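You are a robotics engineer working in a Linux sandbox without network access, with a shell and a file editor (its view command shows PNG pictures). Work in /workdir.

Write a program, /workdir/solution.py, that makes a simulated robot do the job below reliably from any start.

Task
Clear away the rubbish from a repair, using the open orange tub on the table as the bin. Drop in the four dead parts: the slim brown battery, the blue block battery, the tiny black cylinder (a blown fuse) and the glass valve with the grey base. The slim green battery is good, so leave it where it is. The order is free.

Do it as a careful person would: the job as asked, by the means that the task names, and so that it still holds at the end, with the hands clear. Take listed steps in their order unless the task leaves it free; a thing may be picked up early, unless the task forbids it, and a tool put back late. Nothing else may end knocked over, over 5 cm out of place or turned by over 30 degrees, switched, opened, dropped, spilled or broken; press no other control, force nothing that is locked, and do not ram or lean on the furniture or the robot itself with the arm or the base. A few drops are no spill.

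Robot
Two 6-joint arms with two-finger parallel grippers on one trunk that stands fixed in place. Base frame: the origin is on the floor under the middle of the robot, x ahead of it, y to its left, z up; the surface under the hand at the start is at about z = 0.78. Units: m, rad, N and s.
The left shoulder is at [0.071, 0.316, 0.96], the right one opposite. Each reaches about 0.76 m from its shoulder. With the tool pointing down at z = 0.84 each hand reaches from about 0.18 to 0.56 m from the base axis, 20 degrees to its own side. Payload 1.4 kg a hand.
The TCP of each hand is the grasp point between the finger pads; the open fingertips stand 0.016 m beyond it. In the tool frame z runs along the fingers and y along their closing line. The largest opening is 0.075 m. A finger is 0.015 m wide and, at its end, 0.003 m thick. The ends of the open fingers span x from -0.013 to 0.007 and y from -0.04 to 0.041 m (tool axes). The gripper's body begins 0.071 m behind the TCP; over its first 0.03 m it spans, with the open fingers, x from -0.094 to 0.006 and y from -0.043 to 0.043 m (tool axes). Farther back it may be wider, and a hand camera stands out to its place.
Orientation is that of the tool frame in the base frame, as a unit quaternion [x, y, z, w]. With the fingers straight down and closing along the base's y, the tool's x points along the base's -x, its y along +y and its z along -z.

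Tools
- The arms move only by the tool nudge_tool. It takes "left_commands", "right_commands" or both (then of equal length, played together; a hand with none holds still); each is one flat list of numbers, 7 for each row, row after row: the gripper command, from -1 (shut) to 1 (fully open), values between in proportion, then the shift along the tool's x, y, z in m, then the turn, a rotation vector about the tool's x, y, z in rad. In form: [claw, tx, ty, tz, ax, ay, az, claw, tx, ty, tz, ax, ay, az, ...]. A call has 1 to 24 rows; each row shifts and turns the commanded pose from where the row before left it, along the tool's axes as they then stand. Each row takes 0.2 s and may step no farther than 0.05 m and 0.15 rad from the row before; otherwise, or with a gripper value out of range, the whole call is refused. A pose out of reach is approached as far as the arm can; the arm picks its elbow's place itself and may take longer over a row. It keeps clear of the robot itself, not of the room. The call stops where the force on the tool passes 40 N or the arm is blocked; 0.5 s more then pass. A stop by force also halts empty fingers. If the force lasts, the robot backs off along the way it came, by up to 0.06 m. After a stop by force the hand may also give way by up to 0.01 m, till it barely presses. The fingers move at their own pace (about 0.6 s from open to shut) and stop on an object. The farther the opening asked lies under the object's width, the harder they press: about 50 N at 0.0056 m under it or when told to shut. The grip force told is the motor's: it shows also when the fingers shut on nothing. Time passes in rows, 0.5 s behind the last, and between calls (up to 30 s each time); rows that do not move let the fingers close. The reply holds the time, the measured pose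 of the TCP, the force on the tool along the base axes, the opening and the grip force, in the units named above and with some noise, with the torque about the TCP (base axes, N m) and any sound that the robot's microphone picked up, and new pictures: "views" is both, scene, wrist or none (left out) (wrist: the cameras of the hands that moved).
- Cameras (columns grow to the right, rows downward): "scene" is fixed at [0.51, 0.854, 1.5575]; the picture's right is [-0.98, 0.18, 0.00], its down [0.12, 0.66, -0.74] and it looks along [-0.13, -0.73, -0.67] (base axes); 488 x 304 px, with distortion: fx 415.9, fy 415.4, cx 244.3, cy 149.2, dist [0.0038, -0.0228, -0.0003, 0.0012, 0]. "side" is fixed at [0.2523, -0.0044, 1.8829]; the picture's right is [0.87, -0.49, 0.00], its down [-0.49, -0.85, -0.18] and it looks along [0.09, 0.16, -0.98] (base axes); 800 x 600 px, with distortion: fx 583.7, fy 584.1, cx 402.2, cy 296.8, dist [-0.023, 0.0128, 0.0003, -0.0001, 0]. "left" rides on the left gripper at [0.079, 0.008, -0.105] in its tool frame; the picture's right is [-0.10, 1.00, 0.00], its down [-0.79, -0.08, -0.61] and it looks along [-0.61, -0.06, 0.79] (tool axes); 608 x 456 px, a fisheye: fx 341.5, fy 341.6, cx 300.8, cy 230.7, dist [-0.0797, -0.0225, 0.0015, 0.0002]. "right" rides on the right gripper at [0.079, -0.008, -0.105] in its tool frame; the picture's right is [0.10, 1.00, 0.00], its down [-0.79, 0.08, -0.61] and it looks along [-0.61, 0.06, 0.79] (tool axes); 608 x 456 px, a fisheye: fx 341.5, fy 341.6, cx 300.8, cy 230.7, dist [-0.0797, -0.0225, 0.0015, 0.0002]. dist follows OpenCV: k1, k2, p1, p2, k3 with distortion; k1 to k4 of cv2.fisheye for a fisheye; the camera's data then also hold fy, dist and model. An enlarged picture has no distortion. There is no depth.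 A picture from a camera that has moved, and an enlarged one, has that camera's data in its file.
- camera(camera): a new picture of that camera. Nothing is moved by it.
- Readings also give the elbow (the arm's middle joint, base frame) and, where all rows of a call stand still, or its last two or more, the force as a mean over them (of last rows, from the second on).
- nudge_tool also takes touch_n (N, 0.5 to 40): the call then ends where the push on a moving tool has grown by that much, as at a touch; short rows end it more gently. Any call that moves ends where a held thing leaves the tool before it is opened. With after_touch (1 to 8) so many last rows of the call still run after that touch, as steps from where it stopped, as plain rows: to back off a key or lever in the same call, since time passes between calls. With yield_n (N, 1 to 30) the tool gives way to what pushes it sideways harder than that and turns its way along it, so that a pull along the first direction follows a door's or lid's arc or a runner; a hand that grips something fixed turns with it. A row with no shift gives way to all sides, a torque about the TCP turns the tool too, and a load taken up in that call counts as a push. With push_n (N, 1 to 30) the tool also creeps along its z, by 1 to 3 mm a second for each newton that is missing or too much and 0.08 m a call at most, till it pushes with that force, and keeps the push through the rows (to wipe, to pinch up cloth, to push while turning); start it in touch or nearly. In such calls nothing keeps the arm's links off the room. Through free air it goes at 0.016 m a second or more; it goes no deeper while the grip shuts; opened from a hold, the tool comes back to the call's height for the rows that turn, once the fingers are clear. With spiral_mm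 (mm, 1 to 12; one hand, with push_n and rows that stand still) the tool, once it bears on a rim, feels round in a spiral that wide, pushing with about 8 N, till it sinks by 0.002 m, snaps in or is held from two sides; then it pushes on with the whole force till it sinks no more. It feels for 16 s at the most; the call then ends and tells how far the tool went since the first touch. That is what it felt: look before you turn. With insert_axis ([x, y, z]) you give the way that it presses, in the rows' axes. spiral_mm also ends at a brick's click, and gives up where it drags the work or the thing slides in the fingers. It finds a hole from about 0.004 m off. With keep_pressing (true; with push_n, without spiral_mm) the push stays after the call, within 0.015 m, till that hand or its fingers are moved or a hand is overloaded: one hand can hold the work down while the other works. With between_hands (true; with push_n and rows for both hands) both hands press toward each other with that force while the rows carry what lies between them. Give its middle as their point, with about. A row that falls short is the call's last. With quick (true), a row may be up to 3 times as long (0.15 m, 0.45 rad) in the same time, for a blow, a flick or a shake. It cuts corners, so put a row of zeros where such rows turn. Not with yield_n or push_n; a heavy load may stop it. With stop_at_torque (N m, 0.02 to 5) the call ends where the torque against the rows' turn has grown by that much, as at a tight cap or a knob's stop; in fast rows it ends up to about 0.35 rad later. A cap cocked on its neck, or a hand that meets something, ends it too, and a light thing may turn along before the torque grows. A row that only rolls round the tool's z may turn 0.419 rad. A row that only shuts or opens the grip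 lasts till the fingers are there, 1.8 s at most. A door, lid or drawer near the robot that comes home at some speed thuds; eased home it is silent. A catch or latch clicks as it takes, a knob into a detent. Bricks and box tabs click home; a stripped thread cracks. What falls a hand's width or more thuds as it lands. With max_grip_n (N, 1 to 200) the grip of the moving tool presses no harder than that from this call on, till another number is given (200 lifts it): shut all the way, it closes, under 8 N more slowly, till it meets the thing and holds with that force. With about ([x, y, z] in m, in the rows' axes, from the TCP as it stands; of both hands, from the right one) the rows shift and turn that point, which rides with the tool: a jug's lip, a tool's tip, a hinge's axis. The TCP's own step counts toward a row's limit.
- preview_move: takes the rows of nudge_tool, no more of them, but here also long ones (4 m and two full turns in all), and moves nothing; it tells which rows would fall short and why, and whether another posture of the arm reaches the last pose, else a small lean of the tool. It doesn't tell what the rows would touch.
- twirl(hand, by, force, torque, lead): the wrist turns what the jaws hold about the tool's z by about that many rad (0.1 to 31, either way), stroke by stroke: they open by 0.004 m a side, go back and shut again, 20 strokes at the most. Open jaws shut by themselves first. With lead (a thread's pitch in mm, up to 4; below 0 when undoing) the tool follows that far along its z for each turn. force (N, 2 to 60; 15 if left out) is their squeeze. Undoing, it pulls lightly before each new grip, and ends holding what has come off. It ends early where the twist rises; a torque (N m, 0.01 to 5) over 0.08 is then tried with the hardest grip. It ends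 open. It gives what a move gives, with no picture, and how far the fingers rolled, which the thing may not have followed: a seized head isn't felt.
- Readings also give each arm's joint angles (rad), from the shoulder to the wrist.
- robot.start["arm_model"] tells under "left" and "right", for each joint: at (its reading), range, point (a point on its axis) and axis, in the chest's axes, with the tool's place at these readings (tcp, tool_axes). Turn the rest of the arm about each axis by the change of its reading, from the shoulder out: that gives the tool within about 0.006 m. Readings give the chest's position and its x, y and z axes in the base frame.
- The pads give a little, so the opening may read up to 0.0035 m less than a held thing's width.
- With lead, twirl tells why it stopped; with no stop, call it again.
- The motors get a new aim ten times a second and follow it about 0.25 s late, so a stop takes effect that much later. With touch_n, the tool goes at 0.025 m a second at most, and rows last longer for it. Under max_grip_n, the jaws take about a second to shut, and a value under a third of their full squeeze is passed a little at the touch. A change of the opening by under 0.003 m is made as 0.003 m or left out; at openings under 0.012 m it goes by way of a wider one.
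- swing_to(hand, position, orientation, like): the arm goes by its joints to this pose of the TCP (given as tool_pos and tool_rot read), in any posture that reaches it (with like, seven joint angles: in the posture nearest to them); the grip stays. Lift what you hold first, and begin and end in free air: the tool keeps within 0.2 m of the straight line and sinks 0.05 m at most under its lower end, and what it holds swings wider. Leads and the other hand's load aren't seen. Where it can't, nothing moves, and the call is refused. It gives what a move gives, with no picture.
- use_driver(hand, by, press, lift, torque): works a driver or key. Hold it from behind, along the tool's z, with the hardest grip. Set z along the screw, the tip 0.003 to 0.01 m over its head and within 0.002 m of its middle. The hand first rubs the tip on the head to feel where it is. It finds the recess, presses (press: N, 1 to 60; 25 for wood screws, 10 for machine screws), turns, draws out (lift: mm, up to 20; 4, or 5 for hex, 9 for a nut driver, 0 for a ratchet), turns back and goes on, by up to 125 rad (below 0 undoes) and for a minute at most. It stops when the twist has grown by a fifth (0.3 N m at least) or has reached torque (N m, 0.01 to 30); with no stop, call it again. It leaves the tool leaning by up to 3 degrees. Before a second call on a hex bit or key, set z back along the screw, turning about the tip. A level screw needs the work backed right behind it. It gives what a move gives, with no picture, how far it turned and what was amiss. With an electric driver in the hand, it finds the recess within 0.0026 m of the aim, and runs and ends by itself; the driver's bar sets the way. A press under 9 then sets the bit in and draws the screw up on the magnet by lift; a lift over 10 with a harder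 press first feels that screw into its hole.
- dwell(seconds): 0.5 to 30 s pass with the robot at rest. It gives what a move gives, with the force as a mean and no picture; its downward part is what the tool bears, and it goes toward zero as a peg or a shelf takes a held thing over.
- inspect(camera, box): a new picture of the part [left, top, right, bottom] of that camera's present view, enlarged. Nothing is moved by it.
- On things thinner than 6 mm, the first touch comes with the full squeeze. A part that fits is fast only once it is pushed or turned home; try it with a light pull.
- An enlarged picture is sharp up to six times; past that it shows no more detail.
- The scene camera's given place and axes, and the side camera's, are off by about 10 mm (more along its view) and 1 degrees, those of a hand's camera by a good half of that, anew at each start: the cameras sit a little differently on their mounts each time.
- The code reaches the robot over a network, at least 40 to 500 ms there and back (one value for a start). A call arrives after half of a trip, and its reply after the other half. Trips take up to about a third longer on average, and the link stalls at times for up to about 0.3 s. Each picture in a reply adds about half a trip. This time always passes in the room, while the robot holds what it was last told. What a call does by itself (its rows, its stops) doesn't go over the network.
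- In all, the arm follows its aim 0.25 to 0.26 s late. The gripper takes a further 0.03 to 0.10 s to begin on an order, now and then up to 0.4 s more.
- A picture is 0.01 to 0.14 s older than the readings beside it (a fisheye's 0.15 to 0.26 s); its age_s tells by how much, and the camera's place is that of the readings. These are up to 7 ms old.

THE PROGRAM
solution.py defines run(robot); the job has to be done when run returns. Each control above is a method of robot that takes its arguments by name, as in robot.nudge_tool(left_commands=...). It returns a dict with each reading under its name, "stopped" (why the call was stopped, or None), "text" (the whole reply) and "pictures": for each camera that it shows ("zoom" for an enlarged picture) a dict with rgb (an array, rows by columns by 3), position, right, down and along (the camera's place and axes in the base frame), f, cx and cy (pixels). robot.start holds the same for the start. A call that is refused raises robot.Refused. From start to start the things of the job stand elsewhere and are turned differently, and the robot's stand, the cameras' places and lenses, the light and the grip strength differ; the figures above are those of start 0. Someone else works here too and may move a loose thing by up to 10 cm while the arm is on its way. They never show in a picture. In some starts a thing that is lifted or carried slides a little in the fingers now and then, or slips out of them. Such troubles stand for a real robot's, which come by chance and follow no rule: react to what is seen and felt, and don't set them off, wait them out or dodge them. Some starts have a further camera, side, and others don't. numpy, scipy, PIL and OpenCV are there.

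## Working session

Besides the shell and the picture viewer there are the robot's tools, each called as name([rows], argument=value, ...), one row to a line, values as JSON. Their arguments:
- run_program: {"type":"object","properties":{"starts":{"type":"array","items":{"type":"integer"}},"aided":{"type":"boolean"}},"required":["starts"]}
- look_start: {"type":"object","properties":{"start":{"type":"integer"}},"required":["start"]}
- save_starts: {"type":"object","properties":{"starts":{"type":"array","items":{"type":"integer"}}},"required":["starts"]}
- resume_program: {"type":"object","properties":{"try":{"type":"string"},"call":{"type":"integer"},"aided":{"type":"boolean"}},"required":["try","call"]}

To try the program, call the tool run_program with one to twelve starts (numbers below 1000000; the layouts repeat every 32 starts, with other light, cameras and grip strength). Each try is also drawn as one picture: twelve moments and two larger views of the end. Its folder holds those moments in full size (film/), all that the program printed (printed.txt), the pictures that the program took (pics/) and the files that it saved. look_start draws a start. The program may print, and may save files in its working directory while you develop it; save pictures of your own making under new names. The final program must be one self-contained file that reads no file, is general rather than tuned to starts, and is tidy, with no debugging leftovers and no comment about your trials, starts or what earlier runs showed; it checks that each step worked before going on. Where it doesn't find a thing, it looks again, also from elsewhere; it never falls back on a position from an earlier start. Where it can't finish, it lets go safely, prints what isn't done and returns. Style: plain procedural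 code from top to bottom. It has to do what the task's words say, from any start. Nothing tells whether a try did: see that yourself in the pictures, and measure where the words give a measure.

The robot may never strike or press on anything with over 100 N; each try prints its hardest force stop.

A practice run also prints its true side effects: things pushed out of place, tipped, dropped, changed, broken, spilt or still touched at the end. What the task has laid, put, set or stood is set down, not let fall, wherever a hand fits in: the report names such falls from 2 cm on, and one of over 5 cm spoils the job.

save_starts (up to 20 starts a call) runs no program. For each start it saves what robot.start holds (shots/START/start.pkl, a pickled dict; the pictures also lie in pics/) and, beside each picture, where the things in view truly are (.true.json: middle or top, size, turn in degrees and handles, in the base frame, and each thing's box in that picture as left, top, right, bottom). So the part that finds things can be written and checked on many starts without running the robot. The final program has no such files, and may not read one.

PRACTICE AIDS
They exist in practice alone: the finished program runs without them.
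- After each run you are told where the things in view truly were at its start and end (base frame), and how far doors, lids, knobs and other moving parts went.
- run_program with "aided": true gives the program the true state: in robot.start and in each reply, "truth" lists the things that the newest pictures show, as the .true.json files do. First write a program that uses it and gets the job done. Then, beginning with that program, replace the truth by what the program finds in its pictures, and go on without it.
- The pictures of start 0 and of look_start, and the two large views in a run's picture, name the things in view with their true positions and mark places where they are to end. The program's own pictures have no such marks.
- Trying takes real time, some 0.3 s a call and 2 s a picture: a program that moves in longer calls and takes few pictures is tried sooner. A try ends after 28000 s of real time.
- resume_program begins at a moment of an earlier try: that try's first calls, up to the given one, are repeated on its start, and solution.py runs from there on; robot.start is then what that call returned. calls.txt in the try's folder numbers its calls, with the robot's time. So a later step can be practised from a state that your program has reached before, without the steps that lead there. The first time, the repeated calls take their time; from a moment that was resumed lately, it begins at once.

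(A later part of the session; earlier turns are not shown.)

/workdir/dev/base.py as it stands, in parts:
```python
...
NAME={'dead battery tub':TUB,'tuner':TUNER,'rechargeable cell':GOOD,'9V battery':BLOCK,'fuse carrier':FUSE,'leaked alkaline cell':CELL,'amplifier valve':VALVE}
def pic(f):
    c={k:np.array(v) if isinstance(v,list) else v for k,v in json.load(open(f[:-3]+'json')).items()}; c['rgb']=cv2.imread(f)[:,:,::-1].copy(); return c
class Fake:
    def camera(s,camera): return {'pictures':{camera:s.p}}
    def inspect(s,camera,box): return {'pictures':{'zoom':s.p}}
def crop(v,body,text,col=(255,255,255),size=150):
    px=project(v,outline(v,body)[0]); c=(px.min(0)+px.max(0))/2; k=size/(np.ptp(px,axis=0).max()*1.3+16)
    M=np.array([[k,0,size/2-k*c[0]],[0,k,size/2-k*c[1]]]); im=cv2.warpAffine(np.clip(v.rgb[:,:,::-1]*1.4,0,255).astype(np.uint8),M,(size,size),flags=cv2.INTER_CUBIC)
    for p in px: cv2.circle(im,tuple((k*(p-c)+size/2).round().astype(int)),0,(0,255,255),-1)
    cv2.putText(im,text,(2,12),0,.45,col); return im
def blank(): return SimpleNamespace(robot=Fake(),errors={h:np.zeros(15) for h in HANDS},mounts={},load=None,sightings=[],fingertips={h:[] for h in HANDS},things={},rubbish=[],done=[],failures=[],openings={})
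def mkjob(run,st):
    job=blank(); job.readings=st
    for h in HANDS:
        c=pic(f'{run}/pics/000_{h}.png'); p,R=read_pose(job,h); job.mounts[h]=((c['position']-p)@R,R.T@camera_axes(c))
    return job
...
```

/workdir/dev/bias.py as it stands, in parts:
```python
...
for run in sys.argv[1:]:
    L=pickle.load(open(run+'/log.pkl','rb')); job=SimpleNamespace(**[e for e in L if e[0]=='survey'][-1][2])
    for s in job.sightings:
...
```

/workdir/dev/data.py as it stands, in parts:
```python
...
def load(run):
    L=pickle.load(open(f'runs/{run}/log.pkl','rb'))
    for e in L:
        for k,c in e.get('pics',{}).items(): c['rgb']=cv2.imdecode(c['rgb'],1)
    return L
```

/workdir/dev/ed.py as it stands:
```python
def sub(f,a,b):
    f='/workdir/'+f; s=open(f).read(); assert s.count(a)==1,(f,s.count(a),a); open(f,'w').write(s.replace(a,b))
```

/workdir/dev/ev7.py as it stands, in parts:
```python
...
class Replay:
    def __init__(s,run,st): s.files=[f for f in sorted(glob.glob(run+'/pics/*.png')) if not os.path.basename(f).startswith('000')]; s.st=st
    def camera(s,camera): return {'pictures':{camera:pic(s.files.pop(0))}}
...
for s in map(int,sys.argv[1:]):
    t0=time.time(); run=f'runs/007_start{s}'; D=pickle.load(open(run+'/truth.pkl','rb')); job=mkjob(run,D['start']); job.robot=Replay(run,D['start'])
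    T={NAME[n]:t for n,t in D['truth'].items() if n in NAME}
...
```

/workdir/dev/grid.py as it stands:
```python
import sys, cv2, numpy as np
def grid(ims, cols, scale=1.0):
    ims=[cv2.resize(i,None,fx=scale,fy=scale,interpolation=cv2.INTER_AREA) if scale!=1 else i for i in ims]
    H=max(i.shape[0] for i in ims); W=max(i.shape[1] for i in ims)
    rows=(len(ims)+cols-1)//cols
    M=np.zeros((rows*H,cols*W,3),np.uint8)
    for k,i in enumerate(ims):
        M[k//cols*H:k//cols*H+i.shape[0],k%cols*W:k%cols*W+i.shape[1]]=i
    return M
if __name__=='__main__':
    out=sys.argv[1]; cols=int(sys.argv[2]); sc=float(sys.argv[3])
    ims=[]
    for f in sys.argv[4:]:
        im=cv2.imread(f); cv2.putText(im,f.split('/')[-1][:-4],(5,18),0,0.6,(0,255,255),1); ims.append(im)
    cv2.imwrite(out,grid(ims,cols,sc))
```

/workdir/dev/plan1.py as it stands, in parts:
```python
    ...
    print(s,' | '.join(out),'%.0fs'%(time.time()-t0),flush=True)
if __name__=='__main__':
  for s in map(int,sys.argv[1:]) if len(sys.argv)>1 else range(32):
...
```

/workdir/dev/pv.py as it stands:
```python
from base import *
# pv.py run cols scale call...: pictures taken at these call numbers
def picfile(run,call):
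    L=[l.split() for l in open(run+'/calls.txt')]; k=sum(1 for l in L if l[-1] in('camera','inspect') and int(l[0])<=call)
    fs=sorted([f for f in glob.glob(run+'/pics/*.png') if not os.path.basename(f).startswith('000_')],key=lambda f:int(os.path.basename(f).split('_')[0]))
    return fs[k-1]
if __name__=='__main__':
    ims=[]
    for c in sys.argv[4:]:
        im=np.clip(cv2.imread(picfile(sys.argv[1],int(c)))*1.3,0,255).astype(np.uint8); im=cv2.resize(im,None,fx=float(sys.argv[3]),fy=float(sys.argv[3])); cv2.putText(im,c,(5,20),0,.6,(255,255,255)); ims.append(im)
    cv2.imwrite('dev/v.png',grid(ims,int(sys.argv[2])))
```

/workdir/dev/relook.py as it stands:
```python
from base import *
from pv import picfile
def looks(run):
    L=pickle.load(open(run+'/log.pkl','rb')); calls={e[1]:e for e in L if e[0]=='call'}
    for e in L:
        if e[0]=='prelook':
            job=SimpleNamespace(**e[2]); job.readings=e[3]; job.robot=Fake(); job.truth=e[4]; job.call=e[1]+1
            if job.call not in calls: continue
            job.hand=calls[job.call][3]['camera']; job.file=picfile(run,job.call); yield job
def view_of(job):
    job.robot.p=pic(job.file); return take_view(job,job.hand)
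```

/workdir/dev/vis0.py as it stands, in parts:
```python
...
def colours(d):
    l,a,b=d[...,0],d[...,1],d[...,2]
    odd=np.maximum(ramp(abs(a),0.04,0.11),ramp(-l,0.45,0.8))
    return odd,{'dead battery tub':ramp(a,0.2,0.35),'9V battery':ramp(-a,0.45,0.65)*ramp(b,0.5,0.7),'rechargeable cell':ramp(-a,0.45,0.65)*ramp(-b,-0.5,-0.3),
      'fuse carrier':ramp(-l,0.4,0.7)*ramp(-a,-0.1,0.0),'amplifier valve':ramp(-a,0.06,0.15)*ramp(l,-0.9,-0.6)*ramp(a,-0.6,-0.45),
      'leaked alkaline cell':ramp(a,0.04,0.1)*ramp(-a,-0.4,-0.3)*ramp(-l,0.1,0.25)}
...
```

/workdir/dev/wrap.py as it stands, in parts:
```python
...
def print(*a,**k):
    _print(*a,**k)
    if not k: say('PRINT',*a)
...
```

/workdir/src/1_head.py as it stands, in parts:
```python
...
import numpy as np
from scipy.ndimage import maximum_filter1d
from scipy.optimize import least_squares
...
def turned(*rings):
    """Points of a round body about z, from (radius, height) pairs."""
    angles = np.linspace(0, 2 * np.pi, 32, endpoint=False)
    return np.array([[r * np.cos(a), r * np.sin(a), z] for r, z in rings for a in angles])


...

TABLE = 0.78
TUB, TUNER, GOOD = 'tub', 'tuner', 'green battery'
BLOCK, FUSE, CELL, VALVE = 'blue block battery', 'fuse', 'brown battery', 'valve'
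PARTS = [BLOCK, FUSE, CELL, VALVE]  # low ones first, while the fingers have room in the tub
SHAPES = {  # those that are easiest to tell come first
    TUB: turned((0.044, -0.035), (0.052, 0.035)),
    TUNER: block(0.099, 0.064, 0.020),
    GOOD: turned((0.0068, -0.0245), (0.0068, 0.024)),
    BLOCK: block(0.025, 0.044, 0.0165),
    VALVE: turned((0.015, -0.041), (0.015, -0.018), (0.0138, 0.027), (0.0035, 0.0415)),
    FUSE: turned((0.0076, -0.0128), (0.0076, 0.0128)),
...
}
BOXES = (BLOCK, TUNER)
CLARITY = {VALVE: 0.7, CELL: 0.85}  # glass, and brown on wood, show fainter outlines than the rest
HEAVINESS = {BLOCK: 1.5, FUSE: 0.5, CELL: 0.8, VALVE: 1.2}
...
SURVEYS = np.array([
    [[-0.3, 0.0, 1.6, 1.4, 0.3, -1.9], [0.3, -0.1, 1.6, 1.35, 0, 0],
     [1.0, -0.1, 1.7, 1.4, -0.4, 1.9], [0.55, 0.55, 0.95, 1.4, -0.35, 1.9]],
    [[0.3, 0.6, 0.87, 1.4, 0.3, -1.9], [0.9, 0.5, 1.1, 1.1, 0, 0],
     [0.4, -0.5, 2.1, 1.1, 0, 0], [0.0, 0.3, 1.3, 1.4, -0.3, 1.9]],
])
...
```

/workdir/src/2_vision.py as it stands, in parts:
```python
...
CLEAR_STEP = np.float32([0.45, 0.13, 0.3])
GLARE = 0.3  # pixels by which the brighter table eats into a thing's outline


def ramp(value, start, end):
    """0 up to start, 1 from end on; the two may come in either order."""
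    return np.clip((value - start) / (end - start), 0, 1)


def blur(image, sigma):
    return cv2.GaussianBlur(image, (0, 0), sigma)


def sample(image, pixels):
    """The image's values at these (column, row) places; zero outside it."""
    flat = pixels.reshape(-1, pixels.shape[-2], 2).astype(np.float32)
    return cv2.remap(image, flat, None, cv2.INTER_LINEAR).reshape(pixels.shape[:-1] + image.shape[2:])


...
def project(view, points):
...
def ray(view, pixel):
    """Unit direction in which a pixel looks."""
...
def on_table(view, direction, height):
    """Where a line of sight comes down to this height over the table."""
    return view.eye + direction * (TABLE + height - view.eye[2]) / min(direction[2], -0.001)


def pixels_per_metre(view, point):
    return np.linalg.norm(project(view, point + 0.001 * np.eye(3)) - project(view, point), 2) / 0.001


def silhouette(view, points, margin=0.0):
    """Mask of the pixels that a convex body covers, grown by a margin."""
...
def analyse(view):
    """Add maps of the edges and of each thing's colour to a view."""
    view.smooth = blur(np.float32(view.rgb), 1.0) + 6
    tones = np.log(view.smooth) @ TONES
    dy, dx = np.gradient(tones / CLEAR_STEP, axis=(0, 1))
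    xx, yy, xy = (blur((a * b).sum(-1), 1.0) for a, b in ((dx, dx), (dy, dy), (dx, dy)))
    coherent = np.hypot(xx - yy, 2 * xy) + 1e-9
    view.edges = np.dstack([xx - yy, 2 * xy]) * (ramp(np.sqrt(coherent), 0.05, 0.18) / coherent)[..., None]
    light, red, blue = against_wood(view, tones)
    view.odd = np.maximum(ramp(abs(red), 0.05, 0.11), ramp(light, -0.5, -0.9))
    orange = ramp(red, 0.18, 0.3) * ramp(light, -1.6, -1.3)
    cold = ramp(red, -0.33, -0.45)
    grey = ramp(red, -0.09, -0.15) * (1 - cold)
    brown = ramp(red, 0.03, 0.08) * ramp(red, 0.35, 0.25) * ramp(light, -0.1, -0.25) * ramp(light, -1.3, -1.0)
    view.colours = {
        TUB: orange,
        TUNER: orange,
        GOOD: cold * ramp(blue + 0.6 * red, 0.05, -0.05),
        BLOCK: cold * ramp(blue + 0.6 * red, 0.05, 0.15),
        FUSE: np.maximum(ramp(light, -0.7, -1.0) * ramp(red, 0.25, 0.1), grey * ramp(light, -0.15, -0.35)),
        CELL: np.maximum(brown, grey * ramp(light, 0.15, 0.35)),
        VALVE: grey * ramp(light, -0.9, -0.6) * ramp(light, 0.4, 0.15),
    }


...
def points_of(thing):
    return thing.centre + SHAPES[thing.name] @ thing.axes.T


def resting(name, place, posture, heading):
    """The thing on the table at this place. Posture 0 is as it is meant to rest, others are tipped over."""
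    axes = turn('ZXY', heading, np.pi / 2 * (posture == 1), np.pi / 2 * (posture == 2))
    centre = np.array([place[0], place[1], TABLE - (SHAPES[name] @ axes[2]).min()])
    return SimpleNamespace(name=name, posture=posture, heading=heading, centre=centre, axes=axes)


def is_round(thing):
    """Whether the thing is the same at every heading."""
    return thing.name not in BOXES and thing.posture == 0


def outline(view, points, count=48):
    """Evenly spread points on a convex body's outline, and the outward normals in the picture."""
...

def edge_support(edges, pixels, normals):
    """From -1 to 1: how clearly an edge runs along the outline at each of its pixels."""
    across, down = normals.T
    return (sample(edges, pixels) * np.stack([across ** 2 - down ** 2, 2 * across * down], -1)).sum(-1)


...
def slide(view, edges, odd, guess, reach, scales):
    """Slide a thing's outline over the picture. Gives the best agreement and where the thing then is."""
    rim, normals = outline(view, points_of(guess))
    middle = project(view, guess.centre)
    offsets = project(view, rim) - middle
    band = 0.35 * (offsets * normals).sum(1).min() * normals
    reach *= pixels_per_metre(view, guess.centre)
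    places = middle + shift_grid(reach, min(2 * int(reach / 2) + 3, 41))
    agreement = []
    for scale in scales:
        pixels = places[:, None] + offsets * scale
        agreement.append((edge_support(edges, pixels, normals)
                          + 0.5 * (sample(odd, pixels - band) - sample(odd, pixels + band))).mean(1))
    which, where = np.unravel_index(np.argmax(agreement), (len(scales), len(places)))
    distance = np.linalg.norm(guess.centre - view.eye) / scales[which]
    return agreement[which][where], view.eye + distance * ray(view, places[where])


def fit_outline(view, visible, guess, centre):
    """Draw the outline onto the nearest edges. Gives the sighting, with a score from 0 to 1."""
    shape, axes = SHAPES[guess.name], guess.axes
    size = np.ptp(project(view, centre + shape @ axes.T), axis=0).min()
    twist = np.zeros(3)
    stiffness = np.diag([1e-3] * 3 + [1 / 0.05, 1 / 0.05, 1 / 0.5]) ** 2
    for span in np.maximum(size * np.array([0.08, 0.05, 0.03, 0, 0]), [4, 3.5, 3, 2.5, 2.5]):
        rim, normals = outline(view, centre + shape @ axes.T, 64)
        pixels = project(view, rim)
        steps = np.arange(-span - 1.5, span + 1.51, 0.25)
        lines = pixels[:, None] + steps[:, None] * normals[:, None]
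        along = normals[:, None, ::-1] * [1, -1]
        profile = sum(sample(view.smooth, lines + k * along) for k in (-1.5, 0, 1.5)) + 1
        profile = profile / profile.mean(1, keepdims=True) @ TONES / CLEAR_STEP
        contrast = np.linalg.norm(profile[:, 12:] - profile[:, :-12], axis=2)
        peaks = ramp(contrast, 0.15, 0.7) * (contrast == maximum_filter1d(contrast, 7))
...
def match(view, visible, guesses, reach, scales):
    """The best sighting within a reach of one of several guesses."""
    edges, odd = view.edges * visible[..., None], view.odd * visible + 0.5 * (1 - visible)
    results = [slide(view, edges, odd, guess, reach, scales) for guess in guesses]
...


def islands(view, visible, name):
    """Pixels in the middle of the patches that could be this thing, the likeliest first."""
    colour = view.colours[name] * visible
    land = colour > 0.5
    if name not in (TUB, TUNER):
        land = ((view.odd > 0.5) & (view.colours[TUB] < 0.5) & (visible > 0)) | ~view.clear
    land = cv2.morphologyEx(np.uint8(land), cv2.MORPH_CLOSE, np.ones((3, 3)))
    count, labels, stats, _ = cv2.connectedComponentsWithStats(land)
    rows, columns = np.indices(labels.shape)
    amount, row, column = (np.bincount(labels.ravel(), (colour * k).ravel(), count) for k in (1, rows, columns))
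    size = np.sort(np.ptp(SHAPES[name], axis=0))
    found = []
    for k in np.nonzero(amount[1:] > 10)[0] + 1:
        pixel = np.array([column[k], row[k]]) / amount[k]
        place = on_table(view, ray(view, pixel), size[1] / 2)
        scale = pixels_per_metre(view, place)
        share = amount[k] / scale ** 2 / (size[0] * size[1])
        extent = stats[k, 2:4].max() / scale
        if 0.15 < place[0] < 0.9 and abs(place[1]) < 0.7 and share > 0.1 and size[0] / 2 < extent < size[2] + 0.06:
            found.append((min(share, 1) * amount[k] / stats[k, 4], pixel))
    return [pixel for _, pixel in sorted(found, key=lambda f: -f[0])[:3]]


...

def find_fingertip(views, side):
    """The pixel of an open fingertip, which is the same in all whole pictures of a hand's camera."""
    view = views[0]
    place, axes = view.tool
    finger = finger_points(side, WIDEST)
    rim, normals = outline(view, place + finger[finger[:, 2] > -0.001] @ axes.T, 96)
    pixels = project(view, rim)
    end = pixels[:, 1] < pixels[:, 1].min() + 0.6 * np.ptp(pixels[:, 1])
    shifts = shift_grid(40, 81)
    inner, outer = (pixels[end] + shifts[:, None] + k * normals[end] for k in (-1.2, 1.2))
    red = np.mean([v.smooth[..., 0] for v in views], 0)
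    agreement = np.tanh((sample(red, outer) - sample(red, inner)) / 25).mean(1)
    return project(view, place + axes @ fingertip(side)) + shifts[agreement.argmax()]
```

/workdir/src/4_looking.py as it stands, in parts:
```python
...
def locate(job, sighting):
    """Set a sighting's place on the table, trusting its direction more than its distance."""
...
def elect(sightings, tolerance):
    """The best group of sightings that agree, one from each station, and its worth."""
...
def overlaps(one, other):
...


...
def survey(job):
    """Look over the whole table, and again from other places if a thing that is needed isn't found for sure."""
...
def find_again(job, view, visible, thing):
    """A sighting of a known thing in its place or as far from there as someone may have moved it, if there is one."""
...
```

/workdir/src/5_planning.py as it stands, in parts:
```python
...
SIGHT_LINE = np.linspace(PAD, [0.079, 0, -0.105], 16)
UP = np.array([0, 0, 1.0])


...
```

View /workdir/dev/v1.png

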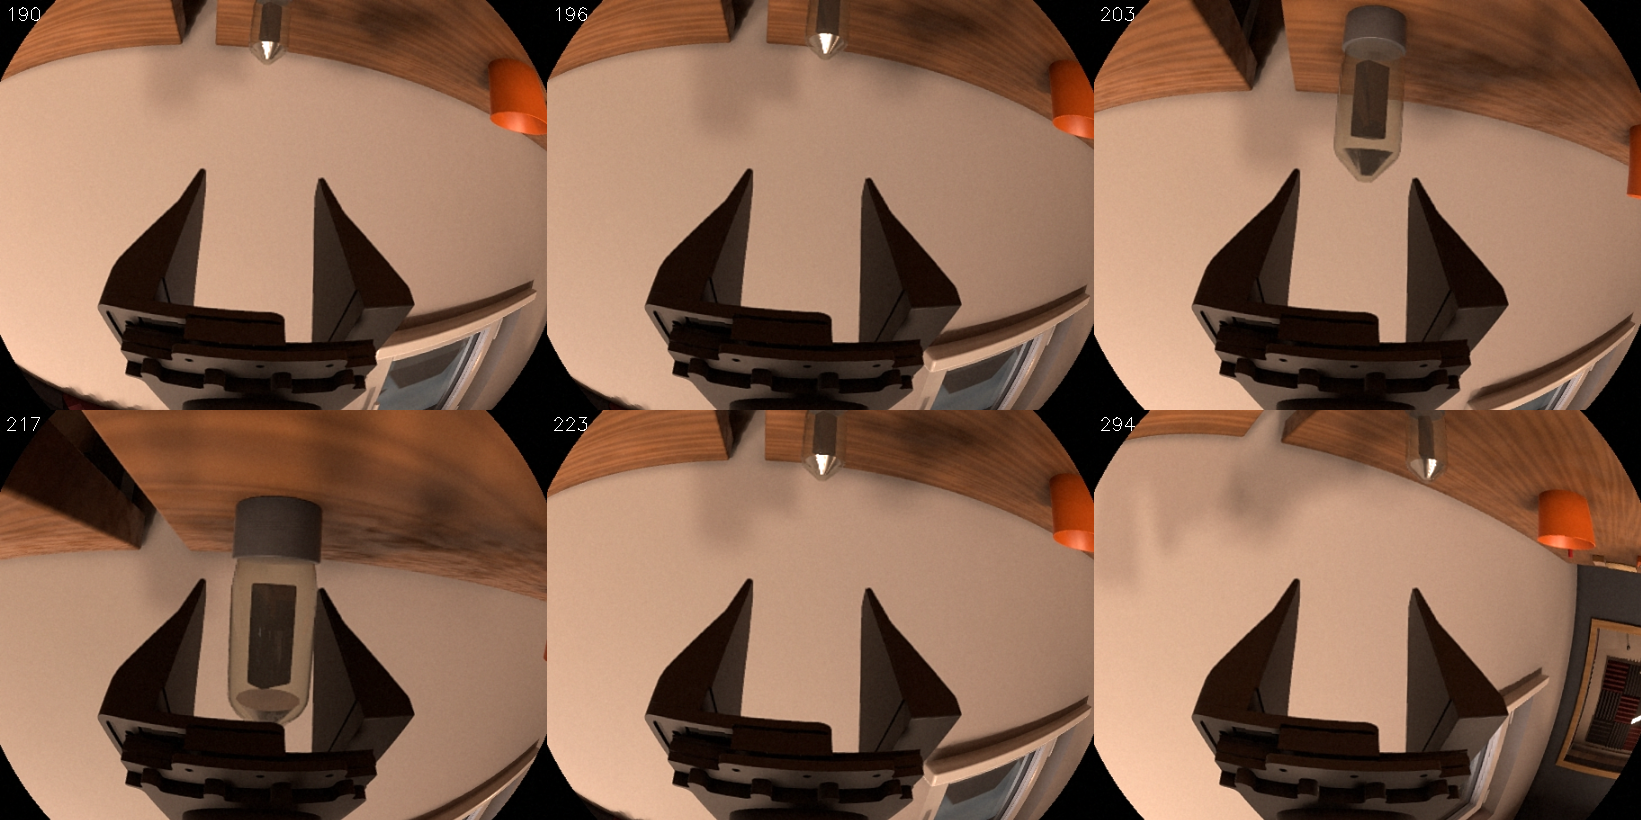

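```bash
cd /workdir && python3 dev/pv.py runs/011_start27 4 0.7 408 28 33 38 43 70 75 80 85 21 16 55
```

```text
(no output)
```

View /workdir/dev/v.png

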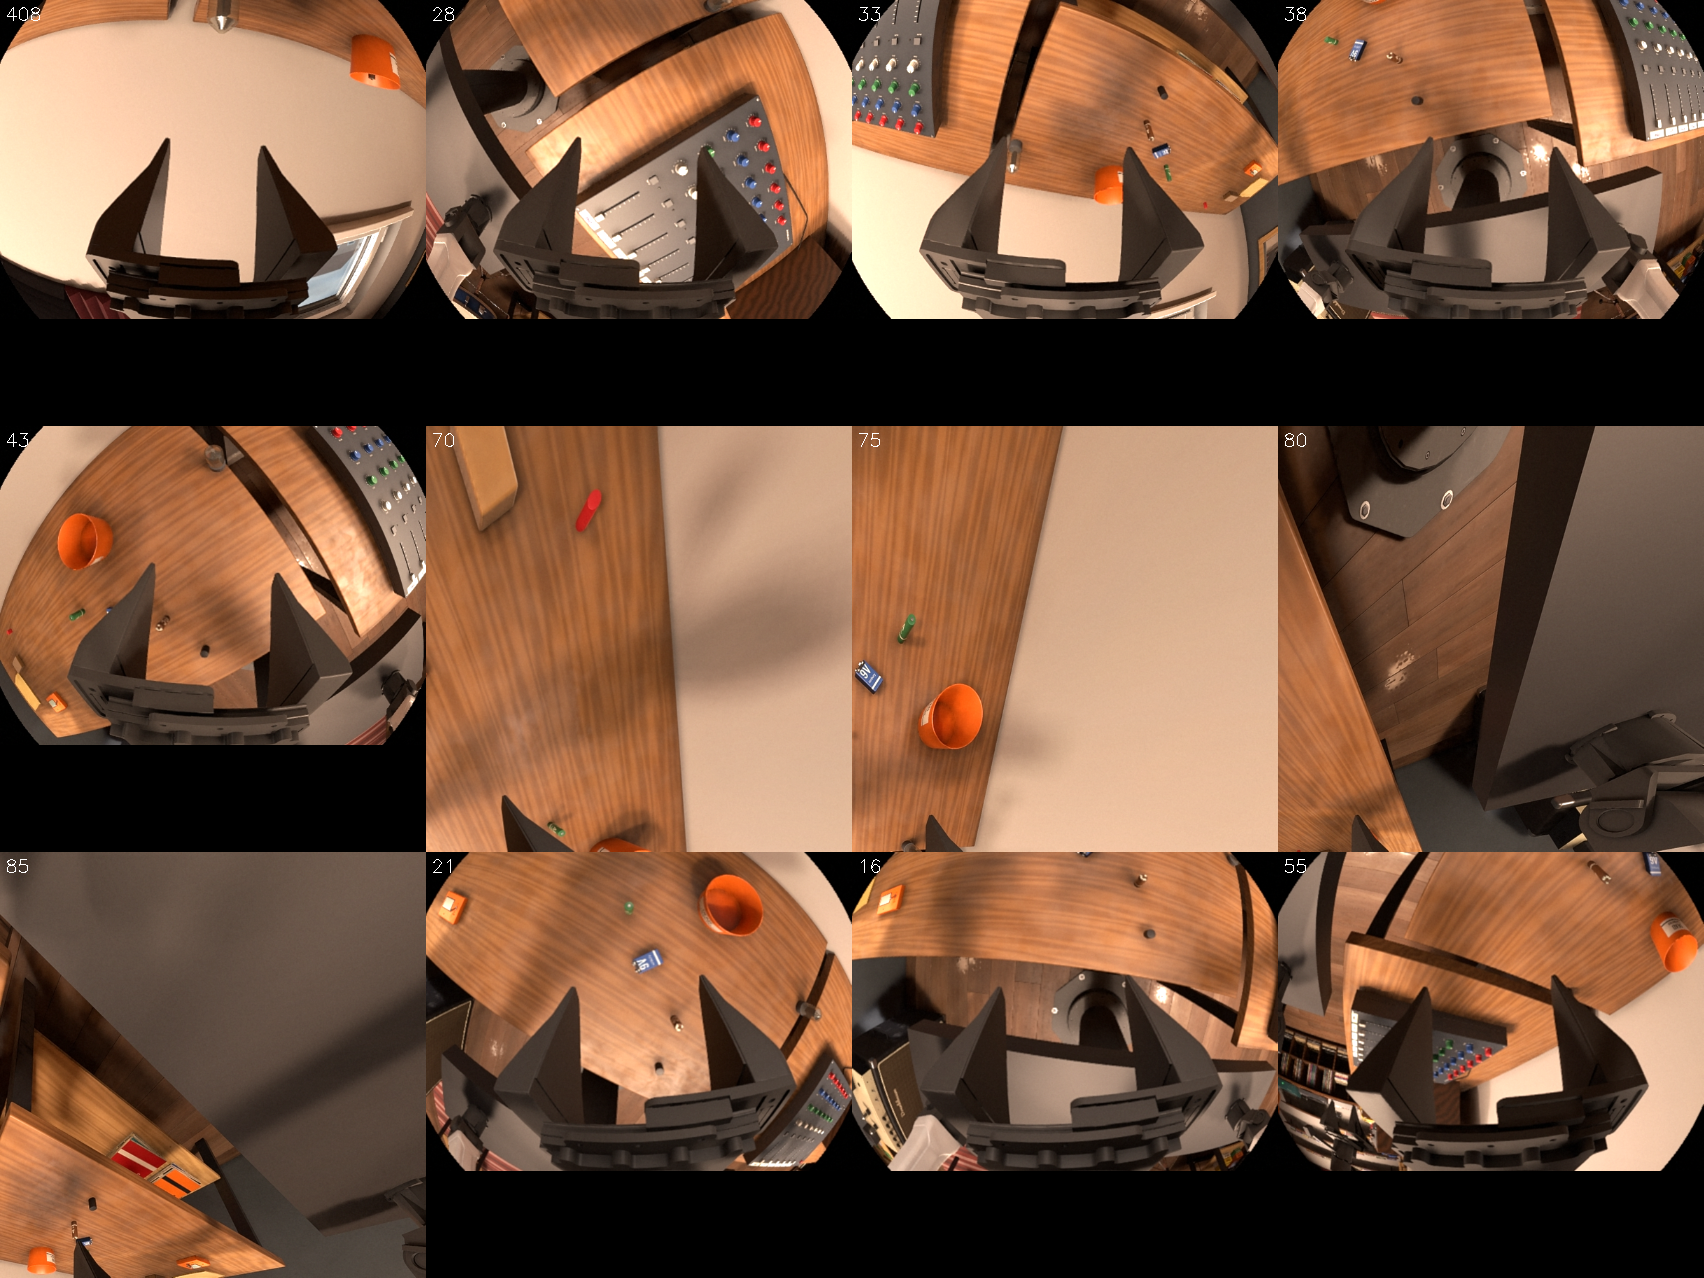

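```bash
cd /workdir && cat > dev/vl.py <<'EOF'
from relook import *
import base
# vl.py name run...: refit of the aimed thing in each look
name=[n for n in SHAPES if n.startswith(sys.argv[1])][0]; ims=[]
for run in sys.argv[2:]:
    for job in looks('runs/'+run):
        if job.aim!=name: continue
        v=view_of(job); th=job.things[name]; vis=np.float32(v.clear)
        frac=sample(vis,project(v,outline(v,points_of(th))[0])).mean()
        if frac<0.6: continue
        s=find_again(job,v,vis,th)
        im=crop(v,s.body if s else points_of(th),'%s#%d %s'%(run[9:],job.call,'%.2f %d'%(s.score,1000*np.linalg.norm(s.centre-th.centre)) if s else '--'),size=200)
        ims.append(im)
cv2.imwrite('dev/v.png',grid(ims[:40],8)); print(len(ims))
EOF
python3 dev/vl.py valve 011_start19 011_start9 011_start26 011_start22 011_start7
```

```text
40
```

View /workdir/dev/v.png

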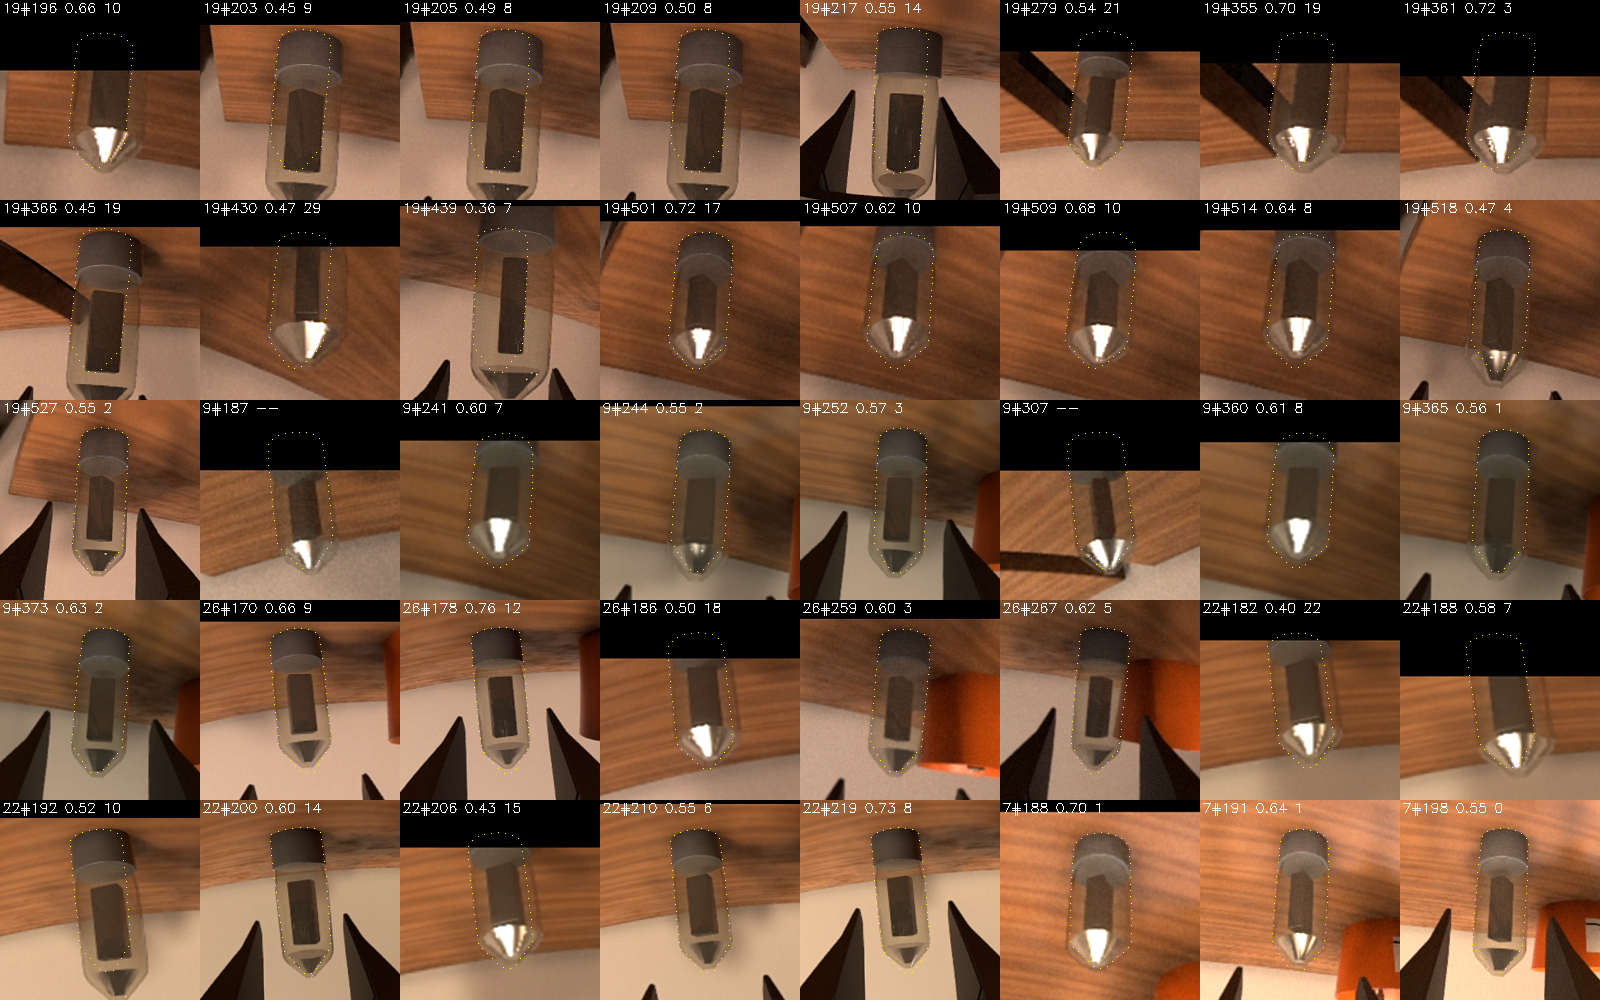

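```bash
cd /workdir && cat > dev/vm.py <<'EOF'
from relook import *
# unwarp side views of the valve onto the plane through its axis
ims=[]
for run,calls in (('011_start9',(252,373)),('011_start26',(170,178,267)),('011_start7',(198,)),('011_start22',(200,219))):
    for job in looks('runs/'+run):
        if job.call not in calls: continue
        v=view_of(job); th=job.things[VALVE]; s=find_again(job,v,np.float32(v.clear),th)
        c=s.body.mean(0)-UP*SHAPES[VALVE][:,2].mean(); ax=s.body[96:].mean(0)-s.body[:32].mean(0); ax/=np.linalg.norm(ax); c=s.body[:32].mean(0)+0.041*ax
        d=c-v.eye; side=np.cross(d,ax); side/=np.linalg.norm(side)
        z,x=np.mgrid[0.05:-0.05:801j,-0.024:0.024:385j]
        im=sample(v.rgb[:,:,::-1].copy(),project(v,c+z[...,None]*ax+x[...,None]*side)); im=np.clip(im*1.7,0,255).astype(np.uint8)
        for k in range(-50,51,5): cv2.line(im,(0,400-8*k),(12,400-8*k),(0,255,255)); cv2.putText(im,str(k),(14,404-8*k),0,.4,(0,255,255))
        for k in range(-20,21,5):
            for zz in range(-40,41,10): cv2.circle(im,(192+8*k,400-8*zz),1,(0,255,255),-1)
        cv2.putText(im,'%d el %.0f d %.0f'%(job.call,np.degrees(np.arcsin(-d@ax/np.linalg.norm(d))),1000*np.linalg.norm(d)),(60,15),0,.5,(255,255,255)); ims.append(im)
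cv2.imwrite('dev/v.png',np.hstack([ims[i] for i in (0,2,3,6,7)]))
EOF
python3 dev/vm.py
```

```text
(no output)
```

View /workdir/dev/v.png

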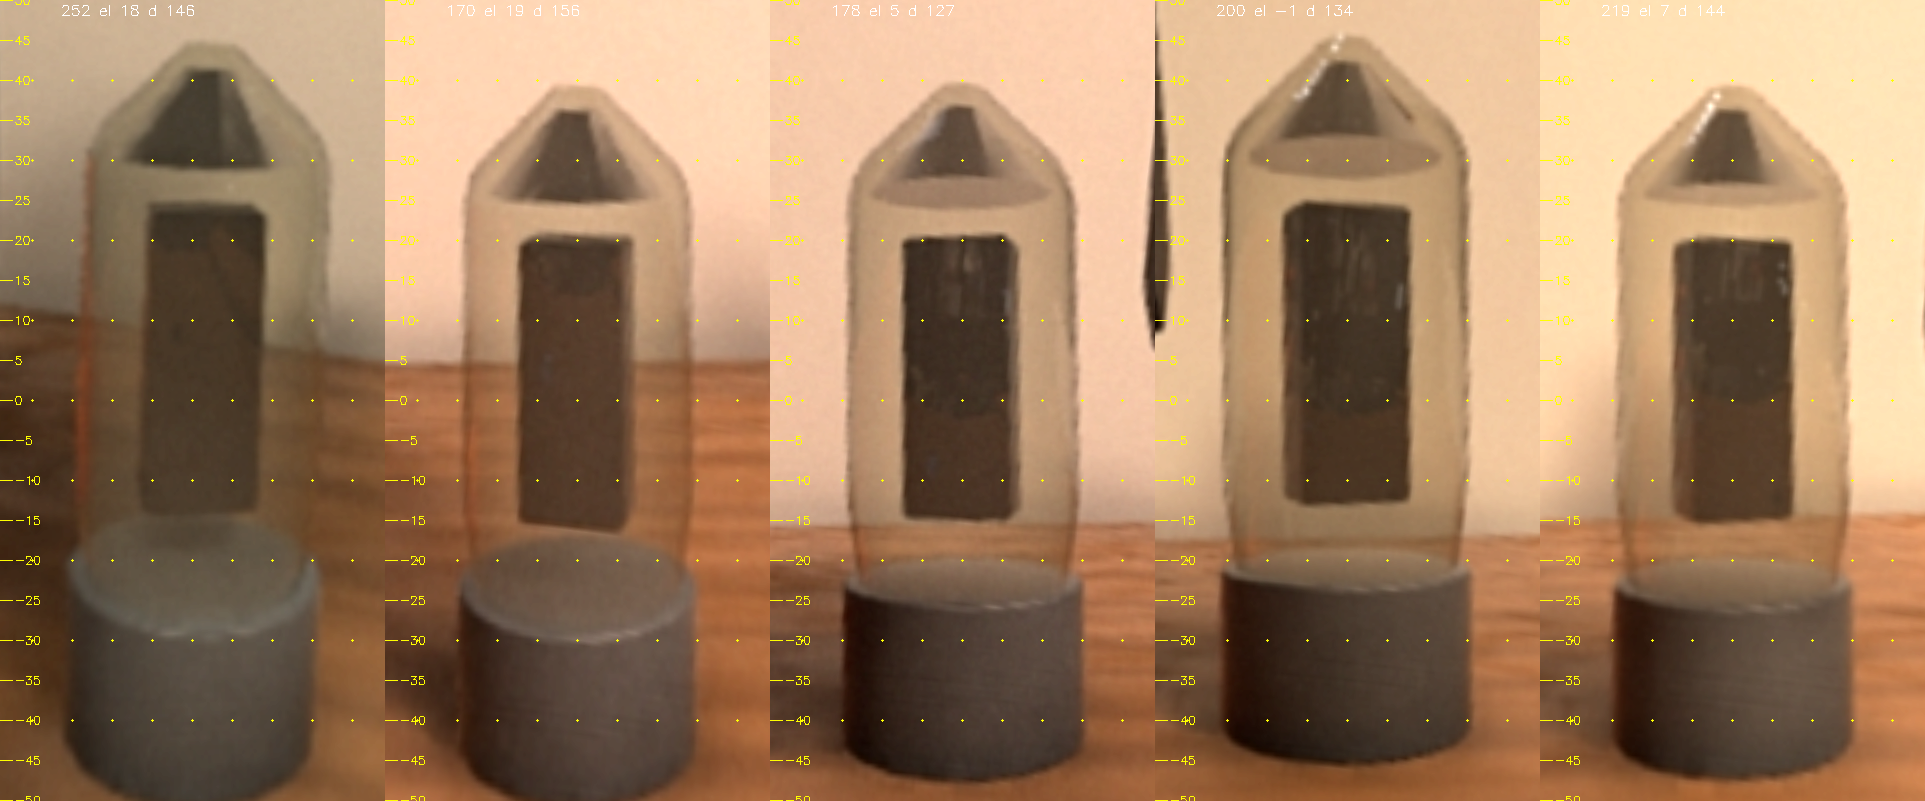

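```bash
cd /workdir && cp -r src src_011 && cat > dev/ev8.py <<'EOF'
from base import *
import base
# ev8.py run[:k]...: replay the first round of the k-th survey of a run
def files(run): return sorted([f for f in glob.glob(run+'/pics/*.png') if not os.path.basename(f).startswith('000_')],key=lambda f:int(os.path.basename(f).split('_')[0]))
class Replay:
    def __init__(s,fs,st): s.files=list(fs); s.st=st
    def camera(s,camera): return {'pictures':{camera:pic(s.files.pop(0))}}
    def inspect(s,camera,box): return {'pictures':{'zoom':pic(s.files.pop(0))}}
    def nudge_tool(s,**k): return dict(s.st,stopped=None)
base.SURVEYS=SURVEYS[:1]
_id=base.identify
def ident(job,S):
    job.all=S; job.w=_id(job,S); return job.w
base.identify=ident
def setup(arg):
    name,_,k=arg.partition(':'); run='runs/'+name; fs=files(run)
    if name.startswith('007'):
        D=pickle.load(open(run+'/truth.pkl','rb')); job=mkjob(run,D['start']); job.robot=Replay(fs,D['start'])
        return job,{NAME[n]:t for n,t in D['truth'].items() if n in NAME}
    L=pickle.load(open(run+'/log.pkl','rb')); S=[e for e in L if e[0]=='survey']; e=S[int(k or 0)]
    calls=[c for c in L if c[0]=='call' and c[1]<=e[1]]; n=sum(c[2] in('camera','inspect') for c in calls)
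    job=blank(); job.mounts=e[2]['mounts']; job.readings=e[3]; job.robot=Replay(fs[n-32:n],e[3])
    if k: job.errors=e[2]['errors']; job.fingertips=e[2]['fingertips']
    return job,e[4]
if __name__=='__main__':
  for arg in sys.argv[1:]:
    t0=time.time(); job,T=setup(arg); survey(job); out=[]
    for n in SHAPES:
        if n in(TUNER,GOOD): continue
        near=lambda x: n in T and np.linalg.norm((locate(job,x).centre-T[n]['centre'])[:2])<0.045
        own=[x for x in job.all if x.name==n]
        g,w=elect([x for x in own if not near(x) and not any(overlaps(x,t) for m,t in job.things.items() if m!=n and list(SHAPES).index(m)<list(SHAPES).index(n))],0.06); gt,wt=elect([x for x in own if near(x)],0.06)
        out.append('%s %.2f%s/%.2f%s'%(n[:4],wt,'P' if gt and gt[0].posture else '',w,'(%d,%d,p%d)'%(*(100*g[0].centre[:2]),g[0].posture) if w>0.5 else ''))
    print('%-14s'%arg,'  '.join(out),'t%.0f'%(time.time()-t0),flush=True)
EOF
cat > dev/evall.sh <<'EOF'
cd /workdir
python3 dev/ev8.py 007_start14 007_start20 007_start6 007_start22 007_start31 007_start9 007_start21 010_start2 010_start2:-1 010_start14:-1 010_start21:-1 > dev/e1.txt 2>&1 &
python3 dev/ev8.py 011_start7 011_start11 011_start13 011_start19 011_start26 011_start27 011_start27:-1 011_start19:-1 011_start22:-1 011_start9:-1 011_start26:-1 > dev/e2.txt 2>&1; wait; cat dev/e1.txt dev/e2.txt
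EOF
OMP_NUM_THREADS=1 bash dev/evall.sh | tee dev/e_old.txt
```

```text
007_start14    tub 3.95/0.37  blue 3.04/0.00  valv 1.23/0.21  fuse 3.31/0.49  brow 3.40/0.43 t18
007_start20    tub 4.55/0.80(44,57,p0)  blue 3.48/0.00  valv 1.98/0.14  fuse 4.07/0.33  brow 2.32/0.15 t14
007_start6     tub 4.86/0.46  blue 2.92/0.00  valv 2.54/0.00  fuse 4.74/0.00  brow 2.70/0.26 t16
007_start22    tub 3.70/0.81(50,55,p0)  blue 3.63/0.00  valv 2.75/0.00  fuse 5.43/0.31  brow 2.02/0.59(23,-37,p0) t16
007_start31    tub 4.99/0.40  blue 2.09/0.00  valv 1.26/0.08  fuse 4.07/0.31  brow 2.19/0.43 t17
007_start9     tub 4.73/1.38(42,59,p0)  blue 3.62/0.00  valv 2.68/0.00  fuse 4.76/0.00  brow 2.27/0.30 t16
007_start21    tub 4.67/0.95(39,61,p0)  blue 2.77/0.00  valv 1.25/0.10  fuse 4.00/0.29  brow 2.26/0.28 t17
010_start2     tub 5.39/0.62(42,51,p0)  blue 4.26/0.00  valv 2.67/0.33  fuse 3.39/0.28  brow 1.41/0.00 t16
010_start2:-1  tub 5.34/0.38  blue 0.00/0.00  valv 0.00/0.32  fuse 0.00/0.00  brow 0.00/0.00 t10
010_start14:-1 tub 3.96/0.30  blue 0.00/0.00  valv 0.00/0.00  fuse 0.00/0.00  brow 0.00/0.41 t13
010_start21:-1 tub 4.72/0.48  blue 0.00/0.00  valv 0.00/0.00  fuse 0.00/0.00  brow 0.00/0.00 t9
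011_start7     tub 4.46/1.35(53,58,p0)  blue 1.75/0.00  valv 2.32/0.00  fuse 2.62/0.29  brow 2.25/0.41 t17
011_start11    tub 3.57/1.19(51,56,p0)  blue 3.16/0.00  valv 2.30/0.00  fuse 2.72/0.32  brow 2.70/0.31 t18
011_start13    tub 5.39/0.97(51,53,p0)  blue 3.53/0.00  valv 2.88/0.36  fuse 5.31/0.48  brow 3.44/0.44 t20
011_start19    tub 4.24/0.69(45,54,p0)  blue 3.55/0.00  valv 1.52/0.00  fuse 3.41/0.32  brow 2.47/0.38 t16
011_start26    tub 3.72/1.18(46,58,p0)  blue 4.10/0.00  valv 2.76/0.00  fuse 4.46/0.31  brow 2.07/0.26 t16
011_start27    tub 4.05/0.64(43,60,p0)  blue 3.26/0.00  valv 0.00/0.35  fuse 5.37/0.19  brow 3.65/0.23 t15
011_start27:-1 tub 5.28/0.29  blue 0.00/0.00  valv 0.00/0.00  fuse 0.00/0.00  brow 0.00/0.52(71,56,p1) t11
011_start19:-1 tub 3.71/0.93(44,52,p0)  blue 0.00/0.00  valv 0.00/0.00  fuse 0.00/0.38  brow 0.00/0.24 t9
011_start22:-1 tub 3.66/0.90(49,52,p0)  blue 0.00/0.00  valv 0.00/0.00  fuse 0.00/0.24  brow 0.00/0.39 t10
011_start9:-1  tub 4.59/0.97(42,62,p0)  blue 0.00/0.00  valv 0.00/0.00  fuse 0.00/0.00  brow 0.00/0.47 t10
011_start26:-1 tub 3.81/1.14(45,58,p0)  blue 0.00/0.00  valv 0.00/0.00  fuse 0.00/0.27  brow 0.00/0.30 t12
```

```bash
cd /workdir && cat dev/ed.py && cat > dev/p1.py <<'EOF'
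from ed import sub
H,V='src/1_head.py','src/2_vision.py'
sub(H,"    VALVE: turned((0.015, -0.041), (0.015, -0.018), (0.0138, 0.027), (0.0035, 0.0415)),",
"    VALVE: turned((0.015, -0.042), (0.015, -0.022), (0.0144, 0.027), (0.012, 0.032), (0.003, 0.0418)),")
sub(H,"BOXES = (BLOCK, TUNER)\n","""INSETS = {  # pieces with an outline of their own: the valve's base and its silver cap
    VALVE: [turned((0.015, -0.042), (0.015, -0.022)), turned((0.0115, 0.028), (0.0022, 0.039))],
}
BOXES = (BLOCK, TUNER)
""")
sub(V,'''def edge_support(''','''def contours(view, name, centre, axes):
    """A thing's outline together with those of its insets."""
    lines = [outline(view, centre + SHAPES[name] @ axes.T, 64)]
    lines += [outline(view, centre + piece @ axes.T, 32) for piece in INSETS.get(name, [])]
    return map(np.vstack, zip(*lines))


def edge_support(''')
sub(V,'''    rim, normals = outline(view, points_of(guess))
    middle = project(view, guess.centre)
    offsets = project(view, rim) - middle
    band = 0.35 * (offsets * normals).sum(1).min() * normals
    reach *= pixels_per_metre(view, guess.centre)
''','''    rim, normals = contours(view, guess.name, guess.centre, guess.axes)
    middle = project(view, guess.centre)
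    offsets = project(view, rim) - middle
    band = 0.35 * SHAPES[guess.name].max(0).min() * pixels_per_metre(view, guess.centre) * normals
    reach *= pixels_per_metre(view, guess.centre)
''')
sub(V,"rim, normals = outline(view, centre + shape @ axes.T, 64)","rim, normals = contours(view, guess.name, centre, axes)")
s=open(V).read(); a=s.index('def islands('); b=s.index('def find_fingertip(')
s=s[:a]+'''def patches(view, visible, name):
    """Pixels in the middle of patches that have a thing's colour and size and lie in the wood, the likeliest first."""
    colour, odd = (sample(image * visible, view.table) for image in (view.colours[name], view.odd))
    spread = np.ptp(SHAPES[name], axis=0).mean() / 3.5 / MAP_STEP
    merit = blur(colour, spread) - blur(colour + odd, 3 * spread) / 2
    peaks = (merit == maximum_filter(merit, round(6 * spread))) & (merit > 0.06)
    return view.table[peaks][np.argsort(-merit[peaks])[:3]]


def stands_in_wood(view, visible, sighting):
    """From 0 to 1: whether the table round a sighting's foot is bare."""
    foot = sighting.body * [1, 1, 0] + UP * sighting.body[:, 2].min()
    shore = silhouette(view, foot, 0.008) & ~silhouette(view, sighting.body, 0.003) & (visible > 0)
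    return ramp(view.odd[shore].mean() if shore.any() else 1, 0.45, 0.1)


def search(view, visible, name):
    """Sightings of a thing anywhere on the table and in any posture."""
    sightings = []
    for pixel in patches(view, visible, name):
        for posture in range(1 if name not in PARTS else 3 if name in BOXES else 2):
            level = resting(name, (0, 0), posture, 0)
            height = level.centre[2] - TABLE
            headings = [0] if is_round(level) else np.arange(0, np.pi * (2 if name == VALVE else 1), np.pi / 12)
            guesses = [resting(name, on_table(view, ray(view, pixel), height), posture, h) for h in headings]
            sighting = match(view, visible, guesses, 0.4 * np.ptp(SHAPES[name]), (0.92, 1, 1.08))
            if name != TUB:
                sighting.score *= stands_in_wood(view, visible, sighting)
            sightings.append(sighting)
    return [sighting for sighting in sightings if sighting.score > 0.4]


'''+s[b:]
open(V,'w').write(s)
sub(V,"GLARE = 0.3  # pixels by which the brighter table eats into a thing's outline\n","""GLARE = 0.3  # pixels by which the brighter table eats into a thing's outline
MAP_STEP = 0.003
TABLE_MAP = np.dstack(np.broadcast_arrays(*np.mgrid[0.15:0.9:MAP_STEP, -0.7:0.7:MAP_STEP], TABLE + 0.015))
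""")
sub(V,"    view.odd = np.maximum(","    view.table = project(view, TABLE_MAP)\n    view.odd = np.maximum(")
sub(H,"from scipy.ndimage import maximum_filter1d","from scipy.ndimage import maximum_filter, maximum_filter1d")
sub(H,"TABLE = 0.78\n","TABLE = 0.78\nUP = np.array([0, 0, 1.0])\n")
sub('src/5_planning.py',"UP = np.array([0, 0, 1.0])\n","")
EOF
PYTHONPATH=dev python3 dev/p1.py && OMP_NUM_THREADS=1 timeout 570 bash dev/evall.sh
```

```text
def sub(f,a,b):
    f='/workdir/'+f; s=open(f).read(); assert s.count(a)==1,(f,s.count(a),a); open(f,'w').write(s.replace(a,b))
```

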